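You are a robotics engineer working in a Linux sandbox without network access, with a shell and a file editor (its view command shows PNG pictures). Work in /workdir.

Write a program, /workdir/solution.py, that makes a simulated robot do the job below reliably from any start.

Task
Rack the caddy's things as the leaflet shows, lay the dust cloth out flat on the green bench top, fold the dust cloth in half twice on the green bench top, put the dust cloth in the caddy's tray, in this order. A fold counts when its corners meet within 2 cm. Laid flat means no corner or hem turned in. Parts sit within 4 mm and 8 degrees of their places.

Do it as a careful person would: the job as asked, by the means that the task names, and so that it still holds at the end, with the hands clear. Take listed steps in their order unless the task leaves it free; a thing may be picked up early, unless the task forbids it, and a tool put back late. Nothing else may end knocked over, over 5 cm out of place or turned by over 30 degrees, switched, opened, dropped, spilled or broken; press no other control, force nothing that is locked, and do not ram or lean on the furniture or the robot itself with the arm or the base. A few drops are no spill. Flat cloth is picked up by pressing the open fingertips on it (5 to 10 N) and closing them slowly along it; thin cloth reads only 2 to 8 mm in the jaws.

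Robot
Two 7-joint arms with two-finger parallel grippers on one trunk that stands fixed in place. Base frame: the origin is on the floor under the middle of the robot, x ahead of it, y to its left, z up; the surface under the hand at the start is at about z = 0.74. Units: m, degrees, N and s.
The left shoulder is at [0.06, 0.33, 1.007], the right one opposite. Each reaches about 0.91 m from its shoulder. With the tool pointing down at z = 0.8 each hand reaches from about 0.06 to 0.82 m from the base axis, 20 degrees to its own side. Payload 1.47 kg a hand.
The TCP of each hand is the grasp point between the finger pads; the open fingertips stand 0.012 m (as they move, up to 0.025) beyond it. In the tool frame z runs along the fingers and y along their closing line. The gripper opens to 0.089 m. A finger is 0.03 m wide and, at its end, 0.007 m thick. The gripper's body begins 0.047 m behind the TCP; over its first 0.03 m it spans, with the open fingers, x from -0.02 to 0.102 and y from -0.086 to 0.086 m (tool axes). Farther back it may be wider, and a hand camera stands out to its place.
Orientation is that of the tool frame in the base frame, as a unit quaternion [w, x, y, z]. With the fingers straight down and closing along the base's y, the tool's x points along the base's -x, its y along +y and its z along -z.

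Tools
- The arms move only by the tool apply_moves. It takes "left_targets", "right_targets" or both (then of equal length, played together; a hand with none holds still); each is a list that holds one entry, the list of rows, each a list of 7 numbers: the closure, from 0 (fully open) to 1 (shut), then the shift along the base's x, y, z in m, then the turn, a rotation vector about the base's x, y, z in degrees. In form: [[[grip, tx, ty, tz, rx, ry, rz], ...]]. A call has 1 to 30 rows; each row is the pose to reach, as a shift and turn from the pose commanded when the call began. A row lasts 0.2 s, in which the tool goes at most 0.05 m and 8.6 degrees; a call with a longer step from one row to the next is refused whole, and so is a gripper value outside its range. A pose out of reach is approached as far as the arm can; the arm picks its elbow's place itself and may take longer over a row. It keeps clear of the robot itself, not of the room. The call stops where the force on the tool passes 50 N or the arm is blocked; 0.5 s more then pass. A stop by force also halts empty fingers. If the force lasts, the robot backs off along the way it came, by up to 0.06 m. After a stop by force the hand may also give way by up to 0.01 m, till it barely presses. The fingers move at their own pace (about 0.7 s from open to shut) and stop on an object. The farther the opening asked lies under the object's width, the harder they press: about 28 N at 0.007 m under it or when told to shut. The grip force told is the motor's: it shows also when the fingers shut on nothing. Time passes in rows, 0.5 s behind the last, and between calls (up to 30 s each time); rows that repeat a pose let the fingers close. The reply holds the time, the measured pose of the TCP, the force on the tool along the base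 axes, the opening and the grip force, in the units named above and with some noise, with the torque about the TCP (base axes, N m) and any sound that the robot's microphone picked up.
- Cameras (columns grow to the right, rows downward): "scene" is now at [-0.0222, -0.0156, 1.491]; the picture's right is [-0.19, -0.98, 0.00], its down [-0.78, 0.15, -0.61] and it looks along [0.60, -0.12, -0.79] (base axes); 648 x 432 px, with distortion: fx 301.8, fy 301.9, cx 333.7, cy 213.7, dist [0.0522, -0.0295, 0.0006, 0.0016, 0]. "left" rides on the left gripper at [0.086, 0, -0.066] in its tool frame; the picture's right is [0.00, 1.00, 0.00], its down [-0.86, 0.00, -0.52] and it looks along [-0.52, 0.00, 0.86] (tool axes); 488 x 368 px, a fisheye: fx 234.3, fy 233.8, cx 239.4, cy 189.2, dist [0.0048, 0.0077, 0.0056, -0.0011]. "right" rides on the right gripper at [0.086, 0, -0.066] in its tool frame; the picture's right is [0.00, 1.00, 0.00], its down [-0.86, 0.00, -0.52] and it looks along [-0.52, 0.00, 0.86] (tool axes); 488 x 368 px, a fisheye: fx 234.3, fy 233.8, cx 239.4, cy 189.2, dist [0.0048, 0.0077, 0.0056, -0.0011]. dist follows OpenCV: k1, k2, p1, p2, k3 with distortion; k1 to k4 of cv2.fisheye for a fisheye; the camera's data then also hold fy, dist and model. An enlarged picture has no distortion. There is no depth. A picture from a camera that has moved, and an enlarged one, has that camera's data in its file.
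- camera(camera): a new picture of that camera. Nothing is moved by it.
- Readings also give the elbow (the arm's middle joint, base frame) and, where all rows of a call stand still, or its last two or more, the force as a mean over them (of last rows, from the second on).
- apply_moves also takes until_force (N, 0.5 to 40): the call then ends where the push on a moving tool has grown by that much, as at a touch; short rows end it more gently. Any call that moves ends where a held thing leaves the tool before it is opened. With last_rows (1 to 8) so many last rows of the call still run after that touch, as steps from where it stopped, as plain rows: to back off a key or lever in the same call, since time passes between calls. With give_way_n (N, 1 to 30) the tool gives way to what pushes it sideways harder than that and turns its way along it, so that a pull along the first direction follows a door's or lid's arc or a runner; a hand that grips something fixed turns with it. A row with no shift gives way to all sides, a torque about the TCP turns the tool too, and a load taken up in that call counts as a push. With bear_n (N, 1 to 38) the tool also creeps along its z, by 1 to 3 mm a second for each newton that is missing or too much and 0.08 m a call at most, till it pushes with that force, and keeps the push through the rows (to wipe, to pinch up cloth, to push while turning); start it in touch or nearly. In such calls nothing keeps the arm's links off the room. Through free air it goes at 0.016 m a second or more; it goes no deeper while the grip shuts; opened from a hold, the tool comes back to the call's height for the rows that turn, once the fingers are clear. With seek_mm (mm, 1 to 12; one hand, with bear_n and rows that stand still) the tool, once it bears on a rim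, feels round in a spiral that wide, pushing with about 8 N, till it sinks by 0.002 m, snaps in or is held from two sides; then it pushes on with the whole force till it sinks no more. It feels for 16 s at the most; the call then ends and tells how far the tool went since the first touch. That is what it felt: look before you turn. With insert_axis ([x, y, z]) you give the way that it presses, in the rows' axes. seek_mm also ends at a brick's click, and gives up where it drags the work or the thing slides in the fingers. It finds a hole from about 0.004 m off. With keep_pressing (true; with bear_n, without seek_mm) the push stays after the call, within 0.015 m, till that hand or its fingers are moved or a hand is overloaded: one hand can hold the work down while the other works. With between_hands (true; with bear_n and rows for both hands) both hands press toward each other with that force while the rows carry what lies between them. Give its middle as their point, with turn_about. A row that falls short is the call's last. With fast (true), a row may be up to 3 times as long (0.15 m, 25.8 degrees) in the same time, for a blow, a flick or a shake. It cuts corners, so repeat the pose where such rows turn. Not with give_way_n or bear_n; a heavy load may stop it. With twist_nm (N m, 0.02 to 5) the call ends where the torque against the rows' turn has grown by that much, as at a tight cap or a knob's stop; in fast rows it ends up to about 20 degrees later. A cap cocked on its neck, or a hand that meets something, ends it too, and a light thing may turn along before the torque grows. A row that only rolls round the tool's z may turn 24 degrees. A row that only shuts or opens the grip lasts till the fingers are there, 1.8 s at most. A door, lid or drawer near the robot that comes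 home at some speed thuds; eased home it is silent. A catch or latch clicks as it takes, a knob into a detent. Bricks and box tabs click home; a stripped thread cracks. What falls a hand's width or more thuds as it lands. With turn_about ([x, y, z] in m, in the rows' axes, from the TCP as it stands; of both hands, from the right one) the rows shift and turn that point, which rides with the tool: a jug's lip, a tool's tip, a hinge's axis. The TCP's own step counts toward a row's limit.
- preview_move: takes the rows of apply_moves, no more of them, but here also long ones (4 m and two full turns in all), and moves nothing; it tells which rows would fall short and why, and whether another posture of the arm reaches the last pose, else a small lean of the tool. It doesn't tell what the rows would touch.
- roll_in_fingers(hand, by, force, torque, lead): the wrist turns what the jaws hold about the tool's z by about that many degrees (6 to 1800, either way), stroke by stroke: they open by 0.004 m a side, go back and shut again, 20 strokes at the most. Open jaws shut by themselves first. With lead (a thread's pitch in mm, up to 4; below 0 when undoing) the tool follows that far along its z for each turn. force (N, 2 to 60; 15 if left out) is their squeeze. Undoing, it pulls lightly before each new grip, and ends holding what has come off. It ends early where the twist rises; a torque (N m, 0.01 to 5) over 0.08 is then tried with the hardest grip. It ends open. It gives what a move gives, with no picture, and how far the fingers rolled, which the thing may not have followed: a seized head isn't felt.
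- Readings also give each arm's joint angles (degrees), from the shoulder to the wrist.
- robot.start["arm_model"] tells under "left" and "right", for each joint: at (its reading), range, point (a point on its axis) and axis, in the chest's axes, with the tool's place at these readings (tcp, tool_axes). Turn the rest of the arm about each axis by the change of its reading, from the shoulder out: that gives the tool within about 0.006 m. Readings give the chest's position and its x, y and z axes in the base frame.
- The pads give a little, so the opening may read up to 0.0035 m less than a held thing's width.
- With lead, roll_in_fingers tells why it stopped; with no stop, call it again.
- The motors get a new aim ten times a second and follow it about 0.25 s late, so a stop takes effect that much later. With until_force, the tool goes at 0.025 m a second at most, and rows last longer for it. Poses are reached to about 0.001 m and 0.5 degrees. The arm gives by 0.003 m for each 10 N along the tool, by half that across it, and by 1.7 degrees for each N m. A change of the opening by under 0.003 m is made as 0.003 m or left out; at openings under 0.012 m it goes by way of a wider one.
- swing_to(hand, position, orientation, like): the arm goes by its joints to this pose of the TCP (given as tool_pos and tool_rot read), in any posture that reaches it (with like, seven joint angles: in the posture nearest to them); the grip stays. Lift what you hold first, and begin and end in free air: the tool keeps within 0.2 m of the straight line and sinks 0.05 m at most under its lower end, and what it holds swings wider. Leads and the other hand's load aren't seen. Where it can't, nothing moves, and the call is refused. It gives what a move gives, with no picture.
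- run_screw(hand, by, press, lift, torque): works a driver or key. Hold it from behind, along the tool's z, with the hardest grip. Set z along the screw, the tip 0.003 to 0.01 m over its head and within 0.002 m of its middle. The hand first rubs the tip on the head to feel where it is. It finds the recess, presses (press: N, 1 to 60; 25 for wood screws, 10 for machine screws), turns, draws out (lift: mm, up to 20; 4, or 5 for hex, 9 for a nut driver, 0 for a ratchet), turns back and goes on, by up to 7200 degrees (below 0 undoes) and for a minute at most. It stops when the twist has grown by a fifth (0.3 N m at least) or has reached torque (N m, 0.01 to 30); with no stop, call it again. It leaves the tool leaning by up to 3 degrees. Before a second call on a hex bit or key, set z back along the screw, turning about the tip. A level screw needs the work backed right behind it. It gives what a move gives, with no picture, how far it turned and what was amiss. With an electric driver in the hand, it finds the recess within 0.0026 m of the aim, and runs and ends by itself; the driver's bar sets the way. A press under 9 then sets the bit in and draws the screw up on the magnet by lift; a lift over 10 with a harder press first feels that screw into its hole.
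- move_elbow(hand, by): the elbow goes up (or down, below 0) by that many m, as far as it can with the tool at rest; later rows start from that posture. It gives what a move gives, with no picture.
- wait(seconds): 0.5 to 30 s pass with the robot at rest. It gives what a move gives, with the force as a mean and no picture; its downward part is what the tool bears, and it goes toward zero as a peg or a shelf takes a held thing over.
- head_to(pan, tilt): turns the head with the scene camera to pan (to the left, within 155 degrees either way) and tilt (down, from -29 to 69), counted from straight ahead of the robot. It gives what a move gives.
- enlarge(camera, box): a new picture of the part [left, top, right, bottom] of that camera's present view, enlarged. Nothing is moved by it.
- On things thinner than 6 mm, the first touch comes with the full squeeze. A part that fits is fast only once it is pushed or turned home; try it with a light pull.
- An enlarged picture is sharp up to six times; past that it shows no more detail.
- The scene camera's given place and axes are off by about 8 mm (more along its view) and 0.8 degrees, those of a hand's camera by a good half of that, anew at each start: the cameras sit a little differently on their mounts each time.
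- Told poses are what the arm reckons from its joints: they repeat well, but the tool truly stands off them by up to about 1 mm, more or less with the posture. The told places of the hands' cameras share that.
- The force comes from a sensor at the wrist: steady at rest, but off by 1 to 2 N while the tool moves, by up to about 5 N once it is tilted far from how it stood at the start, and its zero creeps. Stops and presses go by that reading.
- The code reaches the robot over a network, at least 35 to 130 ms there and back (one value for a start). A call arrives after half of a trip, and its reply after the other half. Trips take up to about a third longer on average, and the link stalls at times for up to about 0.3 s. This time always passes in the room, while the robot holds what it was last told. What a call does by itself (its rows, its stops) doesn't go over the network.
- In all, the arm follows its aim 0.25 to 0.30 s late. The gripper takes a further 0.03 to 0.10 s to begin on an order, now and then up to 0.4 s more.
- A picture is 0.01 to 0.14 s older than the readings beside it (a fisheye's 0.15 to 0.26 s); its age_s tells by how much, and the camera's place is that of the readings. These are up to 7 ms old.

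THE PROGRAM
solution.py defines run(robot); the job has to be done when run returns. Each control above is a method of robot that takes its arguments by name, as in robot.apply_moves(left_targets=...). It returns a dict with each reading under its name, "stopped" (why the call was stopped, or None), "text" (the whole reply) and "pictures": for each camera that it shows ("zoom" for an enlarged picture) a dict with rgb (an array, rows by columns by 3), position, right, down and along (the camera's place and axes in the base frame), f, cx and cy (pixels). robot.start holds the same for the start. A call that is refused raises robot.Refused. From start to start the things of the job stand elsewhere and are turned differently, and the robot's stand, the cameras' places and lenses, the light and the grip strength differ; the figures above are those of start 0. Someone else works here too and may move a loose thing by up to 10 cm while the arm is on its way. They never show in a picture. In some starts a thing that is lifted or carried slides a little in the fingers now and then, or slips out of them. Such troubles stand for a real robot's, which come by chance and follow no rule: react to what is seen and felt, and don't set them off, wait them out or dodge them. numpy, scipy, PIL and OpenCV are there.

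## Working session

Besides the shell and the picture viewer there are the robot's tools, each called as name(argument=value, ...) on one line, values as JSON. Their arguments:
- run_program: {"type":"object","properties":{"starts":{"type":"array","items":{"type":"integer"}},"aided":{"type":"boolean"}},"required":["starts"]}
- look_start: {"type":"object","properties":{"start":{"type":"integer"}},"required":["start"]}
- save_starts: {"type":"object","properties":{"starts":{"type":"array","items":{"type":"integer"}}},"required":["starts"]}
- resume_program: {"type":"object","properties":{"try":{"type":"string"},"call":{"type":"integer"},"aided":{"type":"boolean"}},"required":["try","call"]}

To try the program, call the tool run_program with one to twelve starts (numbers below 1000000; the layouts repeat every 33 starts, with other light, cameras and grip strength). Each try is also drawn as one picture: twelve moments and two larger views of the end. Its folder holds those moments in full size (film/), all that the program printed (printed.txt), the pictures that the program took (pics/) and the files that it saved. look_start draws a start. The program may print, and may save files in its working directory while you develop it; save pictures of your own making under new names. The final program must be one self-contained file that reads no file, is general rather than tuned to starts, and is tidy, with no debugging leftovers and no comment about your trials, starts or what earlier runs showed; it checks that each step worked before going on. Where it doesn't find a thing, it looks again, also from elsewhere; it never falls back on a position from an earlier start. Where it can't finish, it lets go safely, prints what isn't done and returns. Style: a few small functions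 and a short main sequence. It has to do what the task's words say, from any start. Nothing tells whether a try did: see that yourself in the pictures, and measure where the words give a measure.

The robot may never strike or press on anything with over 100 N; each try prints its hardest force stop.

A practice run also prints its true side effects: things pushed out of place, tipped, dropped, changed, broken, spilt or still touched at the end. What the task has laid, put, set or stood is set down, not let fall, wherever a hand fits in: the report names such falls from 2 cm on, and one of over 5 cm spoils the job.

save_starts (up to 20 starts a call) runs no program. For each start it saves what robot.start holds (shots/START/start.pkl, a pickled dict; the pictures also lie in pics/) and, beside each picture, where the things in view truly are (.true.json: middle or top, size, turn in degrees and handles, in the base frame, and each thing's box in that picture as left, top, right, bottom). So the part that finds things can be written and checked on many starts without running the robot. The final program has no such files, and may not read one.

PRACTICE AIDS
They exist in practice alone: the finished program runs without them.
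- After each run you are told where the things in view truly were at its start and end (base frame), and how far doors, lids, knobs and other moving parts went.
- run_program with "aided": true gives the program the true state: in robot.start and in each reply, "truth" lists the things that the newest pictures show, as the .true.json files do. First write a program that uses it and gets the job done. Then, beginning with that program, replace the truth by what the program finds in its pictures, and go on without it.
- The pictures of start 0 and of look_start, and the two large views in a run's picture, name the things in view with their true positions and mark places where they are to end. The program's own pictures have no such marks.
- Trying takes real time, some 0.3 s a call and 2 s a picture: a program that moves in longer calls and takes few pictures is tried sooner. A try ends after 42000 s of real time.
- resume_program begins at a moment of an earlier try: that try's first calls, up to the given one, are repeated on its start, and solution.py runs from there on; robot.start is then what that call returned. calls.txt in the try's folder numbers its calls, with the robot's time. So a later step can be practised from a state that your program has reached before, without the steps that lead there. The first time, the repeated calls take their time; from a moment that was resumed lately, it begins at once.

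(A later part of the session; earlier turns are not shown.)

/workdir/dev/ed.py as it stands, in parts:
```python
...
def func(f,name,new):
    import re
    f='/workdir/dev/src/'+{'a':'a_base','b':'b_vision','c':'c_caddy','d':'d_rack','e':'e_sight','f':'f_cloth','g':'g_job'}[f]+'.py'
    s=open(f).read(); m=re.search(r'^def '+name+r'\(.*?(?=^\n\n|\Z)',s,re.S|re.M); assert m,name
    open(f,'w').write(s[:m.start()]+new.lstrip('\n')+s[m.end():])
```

```bash
cd /workdir; cat dev/src/[a-y]_*.py > /tmp/final.py; awk 'length>120{print FILENAME":"FNR": "length": "$0}' dev/src/*.py | sed 's#dev/src/##' | cut -c1-200; python3 - <<'E'
import ast,re
s=open('/tmp/final.py').read(); t=ast.parse(s)
names=[n.name for n in ast.walk(t) if isinstance(n,(ast.FunctionDef,ast.ClassDef))]+[x.id for n in t.body if isinstance(n,ast.Assign) for x in ast.walk(n.targets[0]) if isinstance(x,ast.Name)]
print('unused',[n for n in names if len(re.findall(r'\b'+n+r'\b',s))<2])
print(sorted([(n.end_lineno-n.lineno+1,n.name) for n in ast.walk(t) if isinstance(n,ast.FunctionDef)])[::-1][:14], len([n for n in ast.walk(t) if isinstance(n,ast.FunctionDef)]))
E
```

```text
b_vision.py:126: 122:         traces = [trace_edges(view, shade, edges_at(edges, state), state[3:], span) for view, shade in zip(views, shades)]
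b_vision.py:137: 123:             state = state - play * np.linalg.solve(weighted @ slopes + np.eye(9), weighted @ miss + (state - guess) / play)
d_rack.py:8: 123: NUDGES = 0.0015 * np.array([(0, 0), (1, 0), (-1, 0), (0, 1), (0, -1), (1, 1), (-1, 1), (-1, -1), (1, -1), (2, 0), (-2, 0)])
d_rack.py:14: 121:     parts = [(0, 0.015, 0.015, jaw + 0.012), (0.02, 0.015, 0.015, jaw + 0.02),  # height over the tips, back, front, side
d_rack.py:20: 121:     return np.hypot(x - x.clip(-back, front), y - y.clip(-side, side)) - obstacles[:, 2], pose.z + rise - obstacles[:, 3]
d_rack.py:42: 135:     walls = [w for w in edges_at(CADDY_WALLS, survey.frame)[(CADDY_WALLS[:, 1] < 0.09) & (abs(CADDY_WALLS[:, :2]).min(axis=1) < 0.09)]]
d_rack.py:126: 137:         lifts = [np.max(HEADROOM - over, where=beside < 0.006, initial=0) for beside, over in (gaps(p, obstacles, thing) for p in poses)]
d_rack.py:163: 126:         seat = clearest(seat, range(0, 360, 5 if thing.round else 180), survey.obstacles(place), now.yaw).but(width=now.width)
e_sight.py:22: 125:         contour = max(cv2.findContours(mask, cv2.RETR_EXTERNAL, cv2.CHAIN_APPROX_NONE)[0], key=cv2.contourArea, default=None)
e_sight.py:31: 131:         sides = np.array([[np.median(local[central[:, 1 - k] & (sign * local[:, k] > 0), k]) for k in (0, 1)] for sign in (-1, 1)])
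e_sight.py:46: 130:         corners = [distance(self.rim, self.point(end * CLOTH / 2, side * CLOTH / 2)).min() for end in (-1, 1) for side in (-1, 1)]
f_cloth.py:47: 136:     rig.move({hand: in_reach(hand, pose.moved(0.03 * SIDE[hand] * LEFT).but(z=max(pose.z, 0.87))) for hand, pose in poses(rig).items()})
f_cloth.py:57: 130:         rig.move({hand: in_reach(hand, pose.but(z=min(pose.z, BENCH_Z + 0.012))) for hand, pose in loaded.items()}, until_force=3)
f_cloth.py:111: 129:     rig.move({hand: [in_reach(hand, hold.but(z=0.88)), hold.moved(up=0.04), hold.moved(up=gap)] for hand, hold in holds.items()})
f_cloth.py:122: 121:         rig.move({hand: [pose.but(width=pose.width / 2), pose.but(width=0)] for hand, pose in poses(rig, holds).items()},
f_cloth.py:147: 137:     holds = {hand: pressing(hand, heap.corner(NEAR, side) + turned((0.029, -side * inset), heap.yaw), 0.7465, heap.yaw + 92, 0.045, lean)
f_cloth.py:164: 133:         return {hand: in_reach(hand, Pose(*xy + SIDE[hand] * half * unit(90 + askew), z, 90 * round(pose.yaw / 90) + askew, width=0))
f_cloth.py:173: 132:     way = [pair(np.array([zone.edge + x, free[1]]), z, half) for x, z in ((0.3, 1.06), (0.25, 1.005), (0.02, 0.775), (-0.03, 0.75))]
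f_cloth.py:190: 126:     places = {hand: np.array([zone.edge + CLOTH + 0.006, zone.y + side * (CLOTH / 2 - 0.002)]) for hand, side in SIDE.items()}
f_cloth.py:191: 128:     ends = {hand: in_reach(hand, Pose(*places[hand] - (0.024, side * 0.028), BENCH_Z + 0.004, -90 * side, 10, 0, 0), AWAY, 0.06)
f_cloth.py:222: 128:     middles = {hand: (outline.corner(NEAR, side) + outline.corner(FAR, side)) / 2 - 0.002 * AWAY for hand, side in SIDE.items()}
f_cloth.py:224: 124:     pinch(rig, {hand: pressing(hand, middles[hand] - side * FLAP * unit(way), BENCH_Z + 0.002, way + 90 * (side + 1), width)
f_cloth.py:231: 146:         return {hand: in_reach(hand, Pose(*placed((0, side * half), (zone.edge + x - 0.007, zone.y, yaw)), BENCH_Z + z, yaw - 90 * side, width=0))
f_cloth.py:247: 129:     rig.move({hand: [in_reach(hand, pose.moved(x * AWAY, z)) for x, z in ((0, 0.008), (0.03, 0.012), (0.03, 0.06))]}, step=0.012)
f_cloth.py:274: 128:     rig.move({hand: [opened.moved(0.015 * back), opened.moved(0.03 * back, 0.02), opened.moved(0.035 * back, 0.06)]}, step=0.01)
f_cloth.py:287: 130:     near_goal = Pose(*mirrored(near.xy, (0.006, 0.002)), BENCH_Z + 0.016, 270 + 2 * way, *min(near.lean_x, 38) * unit(2 * way), 0)
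f_cloth.py:291: 121:         left, right = (Pose(*np.add(a, share * np.subtract(b, a))).but(z=BENCH_Z + z, yaw=a.yaw + turn * (b.yaw - a.yaw))
f_cloth.py:294: 130:         return {"left": left, "right": in_reach("right", right.moved(-0.012 * slack * unit(way), -0.015 * slack * (share > 0.2)))}
f_cloth.py:324: 133:                         ((0.01, 0, 0.04, 50), (0.06, -0.03, 0.13, 35), (0.1, -0.06, 0.23, 20), (0.06, -0.06, 0.35, 15))]}, step=0.02)
f_cloth.py:348: 122:     away = [in_reach("right", opened.moved(-x * unit(yaw), z)) for x, z in ((0.004, 0.015), (0.012, 0.06), (0.012, 0.16))]
unused ['run']
[(27, 'move'), (26, 'fold_again'), (25, 'hang_and_lay'), (25, 'fold_once'), (22, 'lay_packet'), (20, 'take'), (19, 'fit_edges'), (18, 'trace_edges'), (18, 'survey_caddy'), (18, 'slide_caddy'), (17, 'insert'), (17, 'do_job'), (17, 'carry'), (16, '__init__')] 125
```

```bash
cd /workdir; wc -l dev/src/*.py; cat dev/build.sh; cat dev/src/f_cloth.py
```

```text
  218 dev/src/a_base.py
  138 dev/src/b_vision.py
  182 dev/src/c_caddy.py
  196 dev/src/d_rack.py
   68 dev/src/e_sight.py
  349 dev/src/f_cloth.py
   65 dev/src/g_job.py
 1216 total
#!/bin/bash
# usage: build.sh MAIN.py  (dev build)
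cd /workdir; cat dev/src/[a-y]_*.py dev/debug.py "$@" > solution.py; python3 -c "import ast;ast.parse(open('solution.py').read())"


# -------------------------------------------------------- handling the cloth

HEM_GRIP = 0.024  # how much of a hem the fingers take when it juts over the bench's edge
INSET = 0.03  # from the folded cloth's corners to the hold on its hems
FLAP = 0.021  # from a pinch's middle to the hem beside it
ELBOW_OUT = {"left": [35, 50, 30, 100, -85, 55, -147],  # postures in which a hand can lean far over at the edge
             "right": [-10, 40, 60, 140, -118, 66, 52]}
VIEW_BOX = [60, 40, 420, 280]


class Zone(NamedTuple):
    """The free part of the bench: its near edge and its middle."""
    edge: float
    y: float


def finger_end(width):
    """How far the fingers stand beyond the TCP at this opening."""
    return np.interp(width, [0, 0.035, 0.05, 0.07, OPEN], [TIP, TIP, 0.0228, 0.0184, 0.012])


def with_width(pose, width, still):
    """The pose at another opening, with the finger on the side still staying where it is."""
    _, closing, fingers = pose.rotation.as_matrix().T
    shift = (closing * np.sign(closing[:2] @ still) * (pose.width - width) / 2
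             + fingers * (finger_end(pose.width) - finger_end(width)))
    return pose.moved(shift[:2], shift[2]).but(width=width)


def poses(rig, hands=SIDE):
    return {hand: rig.pose(hand) for hand in hands}


def follow(rig, pairs, **options):
    rig.move({hand: [pair[hand] for pair in pairs] for hand in SIDE}, **options)


def check_cloth_held(rig, hands):
    if any(map(rig.empty, hands)):
        raise Failed("the cloth is not in the fingers")


def withdraw(rig):
    """Takes both hands up and apart."""
    rig.move({hand: in_reach(hand, pose.moved(0.03 * SIDE[hand] * LEFT).but(z=max(pose.z, 0.87))) for hand, pose in poses(rig).items()})
    rig.swing("left", Pose(0.4, 0.45, 1.0, 0))
    rig.swing("right", Pose(0.45, -0.2, 1.02, 0))
    rig.move({hand: pose.but(width=OPEN) for hand, pose in poses(rig).items()})


def set_down(rig):
    """Lowers whatever the hands hold till it touches, and lets it go."""
    loaded = poses(rig, [hand for hand in SIDE if rig.presses(hand) and not rig.empty(hand)])
    if loaded:
        rig.move({hand: in_reach(hand, pose.but(z=min(pose.z, BENCH_Z + 0.012))) for hand, pose in loaded.items()}, until_force=3)
    for hand in SIDE:
        rig.let_go(hand, min(rig.gap(hand) + 0.015, OPEN), HOVER_Z)


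def look_down(rig, xy, yaw=0.0, hand="right"):
    pose = Pose(*xy - 0.045 * unit(yaw), 1.045, yaw, *12 * unit(yaw))
    too_far = distance(pose.xy, SHOULDER[hand][:2]) - 0.82
    rig.move({hand: in_reach(hand, pose.moved(-max(too_far, 0) * unit(yaw)), unit(yaw))}, rest=1)
    return rig.view(hand, VIEW_BOX)


def find_heap(rig, edge):
    return Outline(rig.view("scene"), (edge + 0.26, 0.2), (0.25, 0.45), 0.76)


def see_cloth(rig, zone):
    withdraw(rig)
    middle = np.array([zone.edge + CLOTH / 2, zone.y])
    return Outline(look_down(rig, middle), middle, CLOTH / 2 + 0.04, BENCH_Z + 0.002)


def see_strip(rig, zone):
    """Looks at the cloth after its first fold, with the left hand."""
    pose = rig.pose("left")
    rig.move({"left": in_reach("left", pose.moved(0.03 * LEFT, 0.08))})
    view = look_down(rig, np.array([zone.edge + 0.04, zone.y + 0.12]), hand="left")
    strip = Outline(view, (zone.edge + 0.08, zone.y + 0.02), (0.14, 0.2), BENCH_Z + 0.004)
    if strip.size[0] > CLOTH / 2 + 0.02:
        raise Failed("the hems of the first fold do not meet")
    return strip


def see_packet(rig, zone):
    """Looks at the cloth after its second fold."""
    middle = np.array([zone.edge + 0.05, zone.y + CLOTH / 4])
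    packet = Outline(look_down(rig, middle), middle, 0.2, BENCH_Z + 0.005)
    if packet.size.max() > CLOTH / 2 + 0.02:
        raise Failed("the hems of the second fold do not meet")
    return packet


def pressing(hand, xy, z, yaw, width, lean=0):
    """A pose with both fingertips on the plane z, turned from yaw no more than reaching it takes."""
    for turn in range(0, 40, 4):
        way = unit(wrap(yaw + SIDE[hand] * turn, bearing(hand, xy), 180))
        pose = in_reach(hand, Pose(*xy, z, yaw + SIDE[hand] * turn, *lean * way, width), way, headroom=0.06)
        tilt = np.hypot(pose.lean_x, pose.lean_y)
        if tilt < 47 and reaches(hand, pose.moved(up=0.06)):
            return pose.moved(up=0.015 * np.sin(np.radians(tilt)))
    raise Failed("the cloth is out of reach")


def touch_down(rig, holds, gap):
    rig.move({hand: [in_reach(hand, hold.but(z=0.88)), hold.moved(up=0.04), hold.moved(up=gap)] for hand, hold in holds.items()})
    for hand, hold in holds.items():
        if not rig.move({hand: hold.moved(up=-0.012)}, step=0.005, until_force=3):
            raise Failed("the fingers felt nothing under them")


def pinch(rig, holds, gap):
    """Pinches the cloth up with these hands, wider and harder with one that missed it."""
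    for force in (8, 9, 10):
        touch_down(rig, holds, gap)
        rig.move(poses(rig, holds), rest=3, bear_n=force)
        rig.move({hand: [pose.but(width=pose.width / 2), pose.but(width=0)] for hand, pose in poses(rig, holds).items()},
                 rest=4, bear_n=force)
        rig.move({hand: pose.moved(up=0.03) for hand, pose in poses(rig, holds).items()}, step=0.015)
        holds = {hand: hold.but(width=hold.width + 0.008) for hand, hold in holds.items() if rig.empty(hand)}
        if not holds:
            return
    raise Failed("the cloth could not be pinched up")


def push_back_leaflet(rig, zone):
    """Nudges the leaflet's stand back where it leaves the cloth no room."""
    for _ in range(3):
        foot = nearest_obstacle(look_down(rig, np.array([zone.edge + CLOTH / 2, zone.y])), zone)
        if foot[0] > zone.edge + CLOTH + 0.017:
            return
        start = in_reach("right", Pose(*foot - 0.035 * AWAY, BENCH_Z + 0.008, 90, 30, 0, 0), AWAY, 0.06)
        end = in_reach("right", start.but(x=zone.edge + CLOTH + 0.01), AWAY)
        rig.move({"right": [start.moved(-0.04 * AWAY, 0.1), start]})
        rig.move({"right": end}, until_force=15)
        rig.move({"right": start.moved(-0.04 * AWAY, 0.1)})


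def pinch_corners(rig, xy):
    """Pinches up the two near corners of the cloth that lies about xy."""
    heap = Outline(look_down(rig, xy, bearing("right", xy)), xy, 0.25, 0.75)
    holds = {hand: pressing(hand, heap.corner(NEAR, side) + turned((0.029, -side * inset), heap.yaw), 0.7465, heap.yaw + 92, 0.045, lean)
             for (hand, side), inset, lean in zip(SIDE.items(), (0.01, 0.02), (0, 30))}
    for hand in ("right", "left"):
        rig.swing(hand, in_reach(hand, holds[hand].but(z=0.9)))
    pinch(rig, holds, gap=0.03)


def hang_and_lay(rig, zone):
    """Hangs the cloth taut from its held corners and lays it toward the robot.

    The hands open beyond the bench's edge, where the pinched hem can spring out.
    """
    start = poses(rig)
    span = start["left"].xy - start["right"].xy
    middle, half, askew = start["right"].xy + span / 2, distance(span, 0) / 2 - 0.004, wrap(heading(span) - 90)

    def pair(xy, z, half, askew=0.0):
        return {hand: in_reach(hand, Pose(*xy + SIDE[hand] * half * unit(90 + askew), z, 90 * round(pose.yaw / 90) + askew, width=0))
                for hand, pose in start.items()}

    free = np.array([0.52, zone.y + 0.01])  # the right hand holds farther from its side than the left one
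    rig.move({hand: in_reach(hand, pose.but(z=0.93)) for hand, pose in start.items()}, step=0.035)
    follow(rig, [pair(0.7 * middle + 0.3 * free, 1.09, half, 0.6 * askew), pair(free, 1.1, half)], step=0.04)
    check_cloth_held(rig, SIDE)
    follow(rig, [pair(free, 1.1, CLOTH / 2)], step=0.005, until_force=2)
    half = distance(rig.pose("left").xy, rig.pose("right").xy) / 2 - 0.003
    way = [pair(np.array([zone.edge + x, free[1]]), z, half) for x, z in ((0.3, 1.06), (0.25, 1.005), (0.02, 0.775), (-0.03, 0.75))]
    follow(rig, way[:1], step=0.035, rest=1)
    follow(rig, way[1:], step=0.025)
    check_cloth_held(rig, SIDE)
    rig.move({hand: pose.but(width=0.05) for hand, pose in poses(rig).items()}, rest=1)
    rig.move({hand: pose.moved(-0.01 * AWAY, 0.06) for hand, pose in poses(rig).items()}, step=0.02)


def draw(rig, ends, shifts):
    """Presses a fingertip of each of these hands on the cloth and draws it along by its shift, to its end."""
    touch_down(rig, {hand: end.moved(-shifts[hand]) for hand, end in ends.items()}, 0.015)
    rig.move(poses(rig, ends), rest=2, bear_n=5)
    rig.move({hand: pose.moved(shifts[hand]) for hand, pose in poses(rig, ends).items()}, step=0.008, bear_n=5)


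def draw_in(rig, zone):
    """Draws the laid cloth by its far corners till it is all on the bench; gives its outline."""
    places = {hand: np.array([zone.edge + CLOTH + 0.006, zone.y + side * (CLOTH / 2 - 0.002)]) for hand, side in SIDE.items()}
    ends = {hand: in_reach(hand, Pose(*places[hand] - (0.024, side * 0.028), BENCH_Z + 0.004, -90 * side, 10, 0, 0), AWAY, 0.06)
            for hand, side in SIDE.items()}
    for drawn in range(3):
        outline = see_cloth(rig, zone)
        shifts = {hand: places[hand] - outline.corner(FAR, side) for hand, side in SIDE.items()}
        if drawn == 2 or distance(list(shifts.values()), 0).max() < 0.012:
            return outline
        draw(rig, ends, shifts)


def spread_cloth(rig, zone):
    """Lays the cloth out flat; gives its outline."""
    for _ in range(3):
        with suppress(Failed):
            pinch_corners(rig, find_heap(rig, zone.edge).centre)
            hang_and_lay(rig, zone)
            outline = draw_in(rig, zone)
            if outline.dent() < 0.016:
                return outline
        set_down(rig)
        withdraw(rig)
        rig.park("left")
    raise Failed("the cloth would not lie flat")


def fold_once(rig, zone, outline):
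    """Lifts the cloth by its middle line and lays it away from the robot, the right corners jutting over the edge.

    The right hand keeps hold of the crease. Gives the frame of the middle of the hems.
    """
    width = 0.05
    middles = {hand: (outline.corner(NEAR, side) + outline.corner(FAR, side)) / 2 - 0.002 * AWAY for hand, side in SIDE.items()}
    way = heading(middles["left"] - middles["right"])
    pinch(rig, {hand: pressing(hand, middles[hand] - side * FLAP * unit(way), BENCH_Z + 0.002, way + 90 * (side + 1), width)
                for hand, side in SIDE.items()}, gap=0.012)
    start, hang = poses(rig), (CLOTH - width) / 2
    half = distance(start["left"].xy, start["right"].xy) / 2
    askew = -7

    def pair(x, z, yaw):
        return {hand: in_reach(hand, Pose(*placed((0, side * half), (zone.edge + x - 0.007, zone.y, yaw)), BENCH_Z + z, yaw - 90 * side, width=0))
                for hand, side in SIDE.items()}

    rig.move({hand: in_reach(hand, pose.but(z=BENCH_Z + hang + 0.025)) for hand, pose in start.items()}, step=0.02)
    rig.move(pair(-0.025, hang + 0.02, 0), step=0.025, rest=1)
    follow(rig, [pair(-0.022, hang - 0.03, 0), pair(0.03, hang - 0.045, 0),
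                 pair(hang - 0.045, 0.04, askew), pair(hang, 0.012, askew)], step=0.02)
    check_cloth_held(rig, SIDE)
    free_crease(rig, "left")
    return np.r_[placed((-hang - 0.003, 0), (zone.edge + hang - 0.007, zone.y, askew)), askew]


def free_crease(rig, hand):
    """Lets a pinched crease go and strokes it down."""
    rig.move({hand: rig.pose(hand).but(width=0.024)}, rest=1)
    pose = rig.pose(hand)
    rig.move({hand: [in_reach(hand, pose.moved(x * AWAY, z)) for x, z in ((0, 0.008), (0.03, 0.012), (0.03, 0.06))]}, step=0.012)


def hem_hold(hand, zone, y):
    """A hold on hems at the bench's edge, as flat as the robot's table and its other arm let the wrist be."""
    other_arm = SHOULDER[hand][:2] * (1, -1)
    room = zone.edge - max(0.135, other_arm[0] + 0.034 + np.sqrt(max(0.125 ** 2 - (y - other_arm[1]) ** 2, 0)))
    lean = np.degrees(np.arcsin(np.clip(room / 0.27, 0.47, 0.77)))
    return Pose(zone.edge - 0.004, y, BENCH_Z + np.interp(lean, (28, 50), (0.008, 0.002)), 90, lean, 0, 0)


def grip_hem(rig, hand, hold):
    """Comes up under the hems that jut over the edge and shuts on their faces."""
    wide = with_width(hold, 0.085, -AWAY)
    rig.swing(hand, wide.moved((-0.02, 0.03 * SIDE[hand]), 0.1), ELBOW_OUT[hand])
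    under = ((-0.03, 0.07), (-0.03, -0.02), (-0.018, -0.042), (-0.002, -0.042))
    up = ((-0.002, -0.032), (-0.008, -0.022), (-0.009, -0.013), (-0.003, -0.007), (0, -0.002), (0, 0))
    rig.move({hand: [wide.moved(x * AWAY, z) for x, z in under]}, step=0.02)
    rig.move({hand: [wide.moved(x * AWAY, z) for x, z in up]}, step=0.005)
    rig.move({hand: [with_width(hold, width, -AWAY) for width in np.linspace(0.075, 0, 7)]}, rest=2)
    check_cloth_held(rig, [hand])


def free_hem(rig, hand, back):
    """Opens the upper finger and draws the lower one out from under the hems."""
    opened = with_width(rig.pose(hand), 0.03, back)
    rig.move({hand: opened}, rest=1)
    rig.move({hand: [opened.moved(0.015 * back), opened.moved(0.03 * back, 0.02), opened.moved(0.035 * back, 0.06)]}, step=0.01)


def fold_again(rig, zone, strip):
    """Turns the right half of the strip over onto its left half, by its hems and its crease."""
    way = strip[2]
    see_strip(rig, zone)
    grip_hem(rig, "left", hem_hold("left", zone, placed((0, FLAP - CLOTH / 2), strip)[1]))
    near, far = rig.pose("left"), rig.pose("right").but(lean_x=0, lean_y=0)

    def mirrored(xy, spring):
        return placed(turned(xy - strip[:2], -way) * (1, -1) + spring, strip)

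    near_goal = Pose(*mirrored(near.xy, (0.006, 0.002)), BENCH_Z + 0.016, 270 + 2 * way, *min(near.lean_x, 38) * unit(2 * way), 0)
    far_goal = Pose(*mirrored(far.xy, (0, -0.006)), BENCH_Z + 0.016, far.yaw - 180, width=0)

    def pair(share, z, turn):
        left, right = (Pose(*np.add(a, share * np.subtract(b, a))).but(z=BENCH_Z + z, yaw=a.yaw + turn * (b.yaw - a.yaw))
                       for a, b in ((near, near_goal), (far, far_goal)))
        slack = np.sin(np.pi * turn)  # the held hems stand across the strip while the hands turn
        return {"left": left, "right": in_reach("right", right.moved(-0.012 * slack * unit(way), -0.015 * slack * (share > 0.2)))}

    rise = ((0.02, 0.025, 0.08), (0.1, 0.06, 0.3), (0.25, 0.1, 0.45), (0.5, 0.115, 0.5))
    fall = ((0.6, 0.11, 0.7), (0.75, 0.09, 0.9), (0.9, 0.05, 1), (0.97, 0.026, 1), (1, 0.016, 1))
    for keys in (rise, fall):
        follow(rig, [pair(*key) for key in keys], step=0.02, roll=True)
    check_cloth_held(rig, SIDE)
    free_crease(rig, "right")
    free_hem(rig, "left", -unit(way))


def draw_to_edge(rig, zone):
    """Draws the folded cloth along till its corners jut over the edge; gives a hold on them."""
    for _ in range(3):
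        packet = see_packet(rig, zone)
        hold = hem_hold("right", zone, packet.corner(NEAR, 1)[1] - INSET)
        jut = zone.edge - packet.near_side(hold.y)
        if jut > HEM_GRIP - 0.003:
            return hold
        end = in_reach("right", Pose(zone.edge + 0.022, hold.y - 0.015, BENCH_Z + 0.008, 90, 10, 0, 0), AWAY, 0.06)
        draw(rig, {"right": end}, {"right": (jut - HEM_GRIP - (hold.z - BENCH_Z)) * AWAY})
        rig.move({"right": rig.pose("right").moved(up=0.04)}, step=0.015)
    raise Failed("the folded cloth would not slide to the edge")


def lift_packet(rig, hold):
    """Takes the folded cloth by its four corners."""
    grip_hem(rig, "right", hold)
    hold = rig.pose("right")
    rig.move({"right": [in_reach("right", hold.moved((x, y), z).but(lean_x=min(lean, hold.lean_x))) for x, y, z, lean in
                        ((0.01, 0, 0.04, 50), (0.06, -0.03, 0.13, 35), (0.1, -0.06, 0.23, 20), (0.06, -0.06, 0.35, 15))]}, step=0.02)
    check_cloth_held(rig, ["right"])


def lay_packet(rig, caddy):
    """Lays the hanging packet in the middle of the caddy's tray, with the rack not behind the hand.

    One finger pins the packet to the tray while the other lets its corners fall back.
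    """
    ahead = bearing("right", caddy[:2])
    yaw = min(wrap(caddy[2] + np.array([0, 90, 180]), ahead), key=lambda yaw: abs(yaw - ahead + 25))

    def pose(x, y, z, lean):
        xy = placed((x, y + CLOTH / 4 - INSET), np.r_[caddy[:2], yaw])
        return in_reach("right", Pose(*xy, TRAY_Z + z, yaw + 90, *lean * unit(yaw), 0))

    rig.move({"right": [pose(0.05, -0.06, 0.345, 15), pose(0.083, -0.065, 0.22, 15)]}, step=0.025, rest=1)
    way = ((0.083, -0.065, 0.175, 15), (0.053, -0.052, 0.15, 17), (0.003, -0.025, 0.1, 20),
           (-0.027, 0.002, 0.05, 20), (-0.042, 0.004, 0.028, 16), (-0.05, -0.004, 0.016, 12))
    rig.move({"right": [pose(*key) for key in way]}, step=0.015)
    rig.move({"right": pose(-0.05, -0.004, 0.004, 12)}, step=0.004, until_force=2)
    check_cloth_held(rig, ["right"])
    opened = with_width(rig.pose("right"), 0.034, unit(yaw))
    rig.move({"right": opened}, rest=2)
    away = [in_reach("right", opened.moved(-x * unit(yaw), z)) for x, z in ((0.004, 0.015), (0.012, 0.06), (0.012, 0.16))]
    rig.move({"right": away}, step=0.01)
```

```bash
cd /workdir; cat dev/src/a_base.py dev/src/g_job.py; cat dev/m_034.py; cat dev/ed.py
```

```text
"""Racks the paint caddy's things, then spreads, folds and stows the dust cloth.

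Lengths are in metres and angles in degrees, in the base frame unless said otherwise.
"""
import re
from contextlib import suppress
from dataclasses import dataclass
from typing import NamedTuple

import cv2
import numpy as np
from scipy.ndimage import map_coordinates
from scipy.spatial.transform import Rotation

BENCH_Z = 0.74
OPEN = 0.089
TIP = 0.0245  # from the TCP to the ends of the shut fingers
CAMERA_OFFSET = 0.086  # from the fingers to the hand's camera
SIDE = {"left": 1, "right": -1}
SHOULDER = {"left": np.array([0.06, 0.33, 1.007]), "right": np.array([0.06, -0.33, 1.007])}


class Failed(Exception):
    """A step did not work."""


# ------------------------------------------------------------------ geometry

def unit(angle):
    return np.array([np.cos(np.radians(angle)), np.sin(np.radians(angle))])


def heading(vector):
    return np.degrees(np.arctan2(vector[1], vector[0]))


def wrap(angle, about=0.0, period=360.0):
    return (angle - about + period / 2) % period - period / 2 + about


def distance(a, b):
    return np.linalg.norm(np.subtract(a, b), axis=-1)


def turned(points, angle):
    return np.asarray(points) @ np.array([unit(angle), unit(angle + 90)])


def placed(points, frame):
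    """Points given in a frame (x, y, yaw), in the base frame."""
    return turned(points, frame[2]) + frame[:2]


class Pose(NamedTuple):
    """A hand: its fingertips, the side its camera is on, the way its fingers lean, its opening."""
    x: float
    y: float
    z: float
    yaw: float
    lean_x: float = 0.0
    lean_y: float = 0.0
    width: float = OPEN

    @property
    def xy(self):
        return np.array(self[:2])

    @property
    def rotation(self):
        lean = Rotation.from_rotvec([self.lean_y, -self.lean_x, 0], degrees=True)
        return lean * Rotation.from_euler("xz", [180, self.yaw], degrees=True)

    @property
    def tcp(self):
        return self[:3] - self.rotation.apply([0, 0, TIP])

    def but(self, **changes):
        return self._replace(**changes)

    def moved(self, xy=(0, 0), up=0.0):
        return self.but(x=self.x + xy[0], y=self.y + xy[1], z=self.z + up)

    def leaning(self, lean):
        return self.but(lean_x=self.lean_x + lean[0], lean_y=self.lean_y + lean[1])


def bearing(hand, xy):
    return heading(xy - SHOULDER[hand][:2])


def reaches(hand, pose):
    """Whether the arm can stretch or fold to this pose without winding up its wrist."""
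    axis = pose.rotation.apply([0, 0, 1])
    wrist = pose.tcp - 0.247 * axis - SHOULDER[hand]
    stretch = np.hypot(wrist @ axis, np.linalg.norm(np.cross(wrist, axis)) - 0.076)
    return 0.18 < stretch < 0.635 and abs(wrap(pose.yaw - bearing(hand, pose.xy))) < 168


def in_reach(hand, pose, way=None, headroom=0.0):
    """The pose, leaning outward or inward (or along way) no more than reaching it takes."""
    way = unit(bearing(hand, pose.xy)) if way is None else way
    leans = (pose.leaning(angle * way) for angle in sorted(range(-30, 60, 2), key=abs))
    return next((p for p in leans if reaches(hand, p.moved(up=headroom))), pose.leaning(45 * way))


# -------------------------------------------------------------------- robot

class Rig:
    """The robot, moved by absolute poses, with what is known about its cameras."""

    def __init__(self, robot):
        self.robot = robot
        self.readings = dict(robot.start)
        self.widths = dict.fromkeys(SIDE, OPEN)
        self.mounts = {camera: np.zeros(6) for camera in ("scene", *SIDE)}
        self.gains = {}

    def call(self, tool, **arguments):
        try:
            reply = getattr(self.robot, tool)(**arguments)
        except self.robot.Refused as refusal:
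            raise Failed(f"{tool} was refused: {refusal}") from None
        self.readings.update(reply)
        return reply

    def pose(self, hand):
        rotation = Rotation.from_quat(np.roll(self.readings[hand + "_tool_rot"], -1))
        fingers = rotation.apply([0, 0, 1])
        tip = self.readings[hand + "_tool_pos"] + TIP * fingers
        lean = unit(heading(fingers)) * np.degrees(np.arctan2(np.hypot(*fingers[:2]), -fingers[2]))
        upright = Rotation.from_rotvec([-lean[1], lean[0], 0], degrees=True) * rotation
        yaw = wrap(heading(upright.apply([1, 0, 0])), bearing(hand, tip[:2]))
        return Pose(*tip, yaw, *lean, self.widths[hand])

    def gap(self, hand):
        return self.readings[hand + "_gripper_width"]

    def presses(self, hand):
        return self.readings[hand + "_grip_force"] > 1.5

    def holds(self, hand, width):
        """Whether the jaws press on something about this wide."""
        return self.presses(hand) and 0.6 * width < self.gap(hand) < width + 0.003

    def empty(self, hand):
        """Whether the fingers have shut on nothing."""
        return self.gap(hand) < 0.0006

    def move(self, paths, step=0.044, turn=8.0, rest=0, roll=False, resumes=12, **options):
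        """Leads each hand through its pose or list of poses. Tells whether until_force ended it.

        A hand never turns its camera toward its own shoulder, unless roll asks for the shortest turns.
        """
        keys = np.stack([np.vstack([self.pose(hand), path]) for hand, path in paths.items()], axis=1)
        for k, hand in enumerate(paths):
            yaws = [wrap(key[3], bearing(hand, key[:2])) for key in keys[:, k]]
            keys[:, k, 3] = np.unwrap(yaws, period=360) if roll else yaws
        rows = []
        for a, b in zip(keys, keys[1:]):
            count = max(1, distance(a[:, :3], b[:, :3]).max() / step, distance(a[:, 3:6], b[:, 3:6]).max() / turn)
            rows += list(np.linspace(a, b, int(np.ceil(count)) + 1)[1:])
        rows += [keys[-1]] * rest
        origin = keys[0]
        while rows:
            count = next((n for n, row in enumerate(rows) if n == 30 or abs(row - origin)[:, 3].max() > 160), len(rows))
            stop = self._play(list(paths), origin, rows[:count], options) or ""
            if "left the tool" in stop and resumes:  # callers check their grip once the move is over
                left = np.array(rows[int(re.search(r"row (\d+)", stop)[1]) - 1:])
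                return self.move(dict(zip(paths, left.swapaxes(0, 1))), step, turn, 0, roll, resumes - 1, **options)
            if "as much as was asked" in stop:
                return True
            if stop:
                raise Failed(stop)
            origin, rows = rows[count - 1], rows[count:]
        return False

    def _play(self, hands, origin, rows, options):
        targets = {}
        for k, hand in enumerate(hands):
            start, poses = Pose(*origin[k]), [Pose(*row[k]) for row in rows]
            targets[hand + "_targets"] = [np.array([
                [np.clip(1 - p.width / OPEN, 0, 1), *(p.tcp - start.tcp),
                 *(p.rotation * start.rotation.inv()).as_rotvec(degrees=True)] for p in poses]).tolist()]
            self.widths[hand] = poses[-1].width
        return self.call("apply_moves", **targets, **options)["stopped"]

    def grip(self, hand, width):
        self.move({hand: self.pose(hand).but(width=width)})

    def let_go(self, hand, width, height):
        self.grip(hand, width)
        pose = self.pose(hand)
        self.move({hand: [pose.moved(up=0.03), in_reach(hand, pose.but(z=max(height, pose.z + 0.04)))]})

    def swing(self, hand, pose, like=None):
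        """Goes to the pose by the joints; where the arm finds no way, from higher up and farther out."""
        way = bearing(hand, pose.xy)
        like = like or [-SIDE[hand] * way, 10, 0, 100, 0, 70, SIDE[hand] * wrap(pose.yaw - way)]
        for _ in range(4):
            with suppress(Failed):
                return self.call("swing_to", hand=hand, position=pose.tcp.tolist(), like=[float(a) for a in like],
                                 orientation=np.roll(pose.rotation.as_quat(), 1).tolist())
            self.move({hand: in_reach(hand, self.pose(hand).moved((0, 0.03 * SIDE[hand]), 0.04))})
        raise Failed(f"the {hand} arm found no way")

    def park(self, hand):
        self.swing(hand, Pose(0.22, 0.68 * SIDE[hand], 1.06, 65 * SIDE[hand]))

    def view(self, camera, box=None):
        if box is None:
            picture = self.call("camera", camera=camera)["pictures"][camera]
        else:
            picture = self.call("enlarge", camera=camera, box=box)["pictures"]["zoom"]
        view = View(picture, self.mounts[camera])
        if camera not in self.gains:
            self.gains[camera] = BENCH_COLOUR / bench_colour(view)
        view.rgb *= self.gains[camera]
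        return view


# ------------------------------------------------------------------ the job

def clear_zone(rig, survey, edge):
    """Makes room for the spread cloth between its heap and the caddy; gives that zone and the new survey."""
    caddy_limit = placed(CADDY_CORNERS, survey.frame)[:, 1].max() + CLOTH / 2 + 0.05
    y = min(find_heap(rig, edge).rim[:, 1].min() - CLOTH / 2 - 0.045, np.clip(caddy_limit, -0.05, 0))
    survey = slide_caddy(rig, survey, survey.frame[:2] - max(caddy_limit - y, 0) * LEFT)
    zone = Zone(bench_edge(look_down(rig, np.array([edge + 0.15, y])), y), y)
    push_back_leaflet(rig, zone)
    return zone, survey


def fold_twice(rig, zone, outline):
    """Folds the spread cloth; gives the outline of the packet."""
    fold_again(rig, zone, fold_once(rig, zone, outline))
    withdraw(rig)
    return see_packet(rig, zone)


def stow_packet(rig, zone, survey):
    """Lays the folded cloth in the caddy's tray; gives the survey made before."""
    survey = survey_caddy(rig, survey.frame, survey.racked)
    lift_packet(rig, draw_to_edge(rig, zone))
    lay_packet(rig, survey.frame)
    tray = survey.frame[:2]
    laid = Outline(look_down(rig, tray, bearing("right", tray)), tray, 0.105, TRAY_Z + 0.005, survey.frame[2])
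    if laid.area < 0.15 * CLOTH ** 2:
        raise Failed("the cloth does not lie in the tray")
    return survey


def do_job(rig):
    """Does the steps one after another, pausing after each."""
    rig.park("left")
    rig.call("head_to", pan=0, tilt=50)
    survey = survey_caddy(rig, calibrate(rig, find_caddy(rig)))
    home, edge = survey.frame[:2], bench_edge(rig.view("scene"), 0)
    survey = rack_things(rig, survey, edge)
    yield
    zone, survey = clear_zone(rig, survey, edge)
    outline = spread_cloth(rig, zone)
    yield
    fold_twice(rig, zone, outline)
    yield
    survey = stow_packet(rig, zone, survey)
    yield
    slide_caddy(rig, survey, home)
    yield


def run(robot):
    rig = Rig(robot)
    to_do = ["rack the things", "lay the cloth flat", "fold it twice", "put it in the tray", "slide the caddy back"]
    try:
        for _ in do_job(rig):
            to_do.pop(0)
    except Exception as failure:
        print(f"Stopped, because {failure}. Not done: {', '.join(to_do)}.")
        with suppress(Failed):
            set_down(rig)
    for hand in SIDE:
        with suppress(Failed):
            rig.park(hand)

STARTS=[264+k for k in (0,3,5,7,9,12,16,18,21,25,27,30)]
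K=STARTS.index(START) if START in STARTS else 0
ARCH=K%2; VARIANT='BH'[ARCH]
def look(rig,tag):
    rig.call('enlarge',camera='scene',box=[100,100,548,400]); _corners(rig,'K '+tag)
def fold_again(rig, zone, strip):
    way = strip[2]
    see_strip(rig, zone); _corners(rig,'K strip')
    grip_hem(rig, "left", hem_hold("left", zone, placed((0, FLAP - CLOTH / 2), strip)[1])); look(rig,'grip')
    near, far = rig.pose("left"), rig.pose("right").but(lean_x=0, lean_y=0)

    def mirrored(xy, spring):
        return placed(turned(xy - strip[:2], -way) * (1, -1) + spring, strip)

    near_goal = Pose(*mirrored(near.xy, (0.006, 0.005)), BENCH_Z + 0.016, 270 + 2 * way, *min(near.lean_x, 38) * unit(2 * way), 0)
    far_goal = Pose(*mirrored(far.xy, (0, -0.004)), BENCH_Z + 0.016, far.yaw - 180, width=0)

    def pair(share, z, turn):
        left, right = (Pose(*np.add(a, share * np.subtract(b, a))).but(z=BENCH_Z + z, yaw=a.yaw + turn * (b.yaw - a.yaw))
                       for a, b in ((near, near_goal), (far, far_goal)))
        slack = np.sin(np.pi * turn)
        return {"left": left, "right": in_reach("right", right.moved(-0.012 * slack * unit(way), -0.015 * slack * (share > 0.2)))}

    keys=(((0.02, 0.025, 0.08), (0.1, 0.06, 0.3), (0.25, 0.1, 0.45), (0.5, 0.115, 0.5),(0.6, 0.11, 0.7), (0.75, 0.09, 0.9), (0.9, 0.05, 1), (0.97, 0.026, 1), (1, 0.016, 1)),
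          ((0.02, 0.025, 0.08), (0.1, 0.065, 0.3), (0.25, 0.11, 0.45), (0.5, 0.13, 0.5),(0.6, 0.125, 0.7), (0.75, 0.103, 0.9), (0.9, 0.06, 1), (0.97, 0.03, 1), (1, 0.016, 1)))[ARCH]
    for a,b in ((0,3),(3,4),(4,6),(6,7),(7,9)):
        follow(rig, [pair(*key) for key in keys[a:b]], step=0.02, roll=True); look(rig,f's{keys[b-1][0]}')
    check_cloth_held(rig, SIDE)
    free_crease(rig, "right"); look(rig,'crease')
    free_hem(rig, "left", -unit(way)); look(rig,'free')
_gh=grip_hem
def grip_hem(rig,hand,hold):
    if hand=='right': _corners(rig,'K pushed')
    _gh(rig,hand,hold)
    if hand=='right': look(rig,'grip2')
_cc=check_cloth_held
def check_cloth_held(rig,hands):
    who=sys._getframe(1).f_code.co_name
    if who=='lay_packet': rig.view('right'); _tray(rig,'K laid')
    if who=='lift_packet': look(rig,'lifted')
    _cc(rig,hands)
def sub(f,a,b,n=1):
    f='/workdir/dev/'+(f if '.' in f else {'a':'src/a_base','b':'src/b_vision','c':'src/c_caddy','d':'src/d_rack','e':'src/e_sight','f':'src/f_cloth','g':'src/g_job'}[f]+'.py')
    s=open(f).read(); assert s.count(a)>=1,(f,a); open(f,'w').write(s.replace(a,b,n))
def func(f,name,new):
    import re
    f='/workdir/dev/src/'+{'a':'a_base','b':'b_vision','c':'c_caddy','d':'d_rack','e':'e_sight','f':'f_cloth','g':'g_job'}[f]+'.py'
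    s=open(f).read(); m=re.search(r'^def '+name+r'\(.*?(?=^\n\n|\Z)',s,re.S|re.M); assert m,name
    open(f,'w').write(s[:m.start()]+new.lstrip('\n')+s[m.end():])
```

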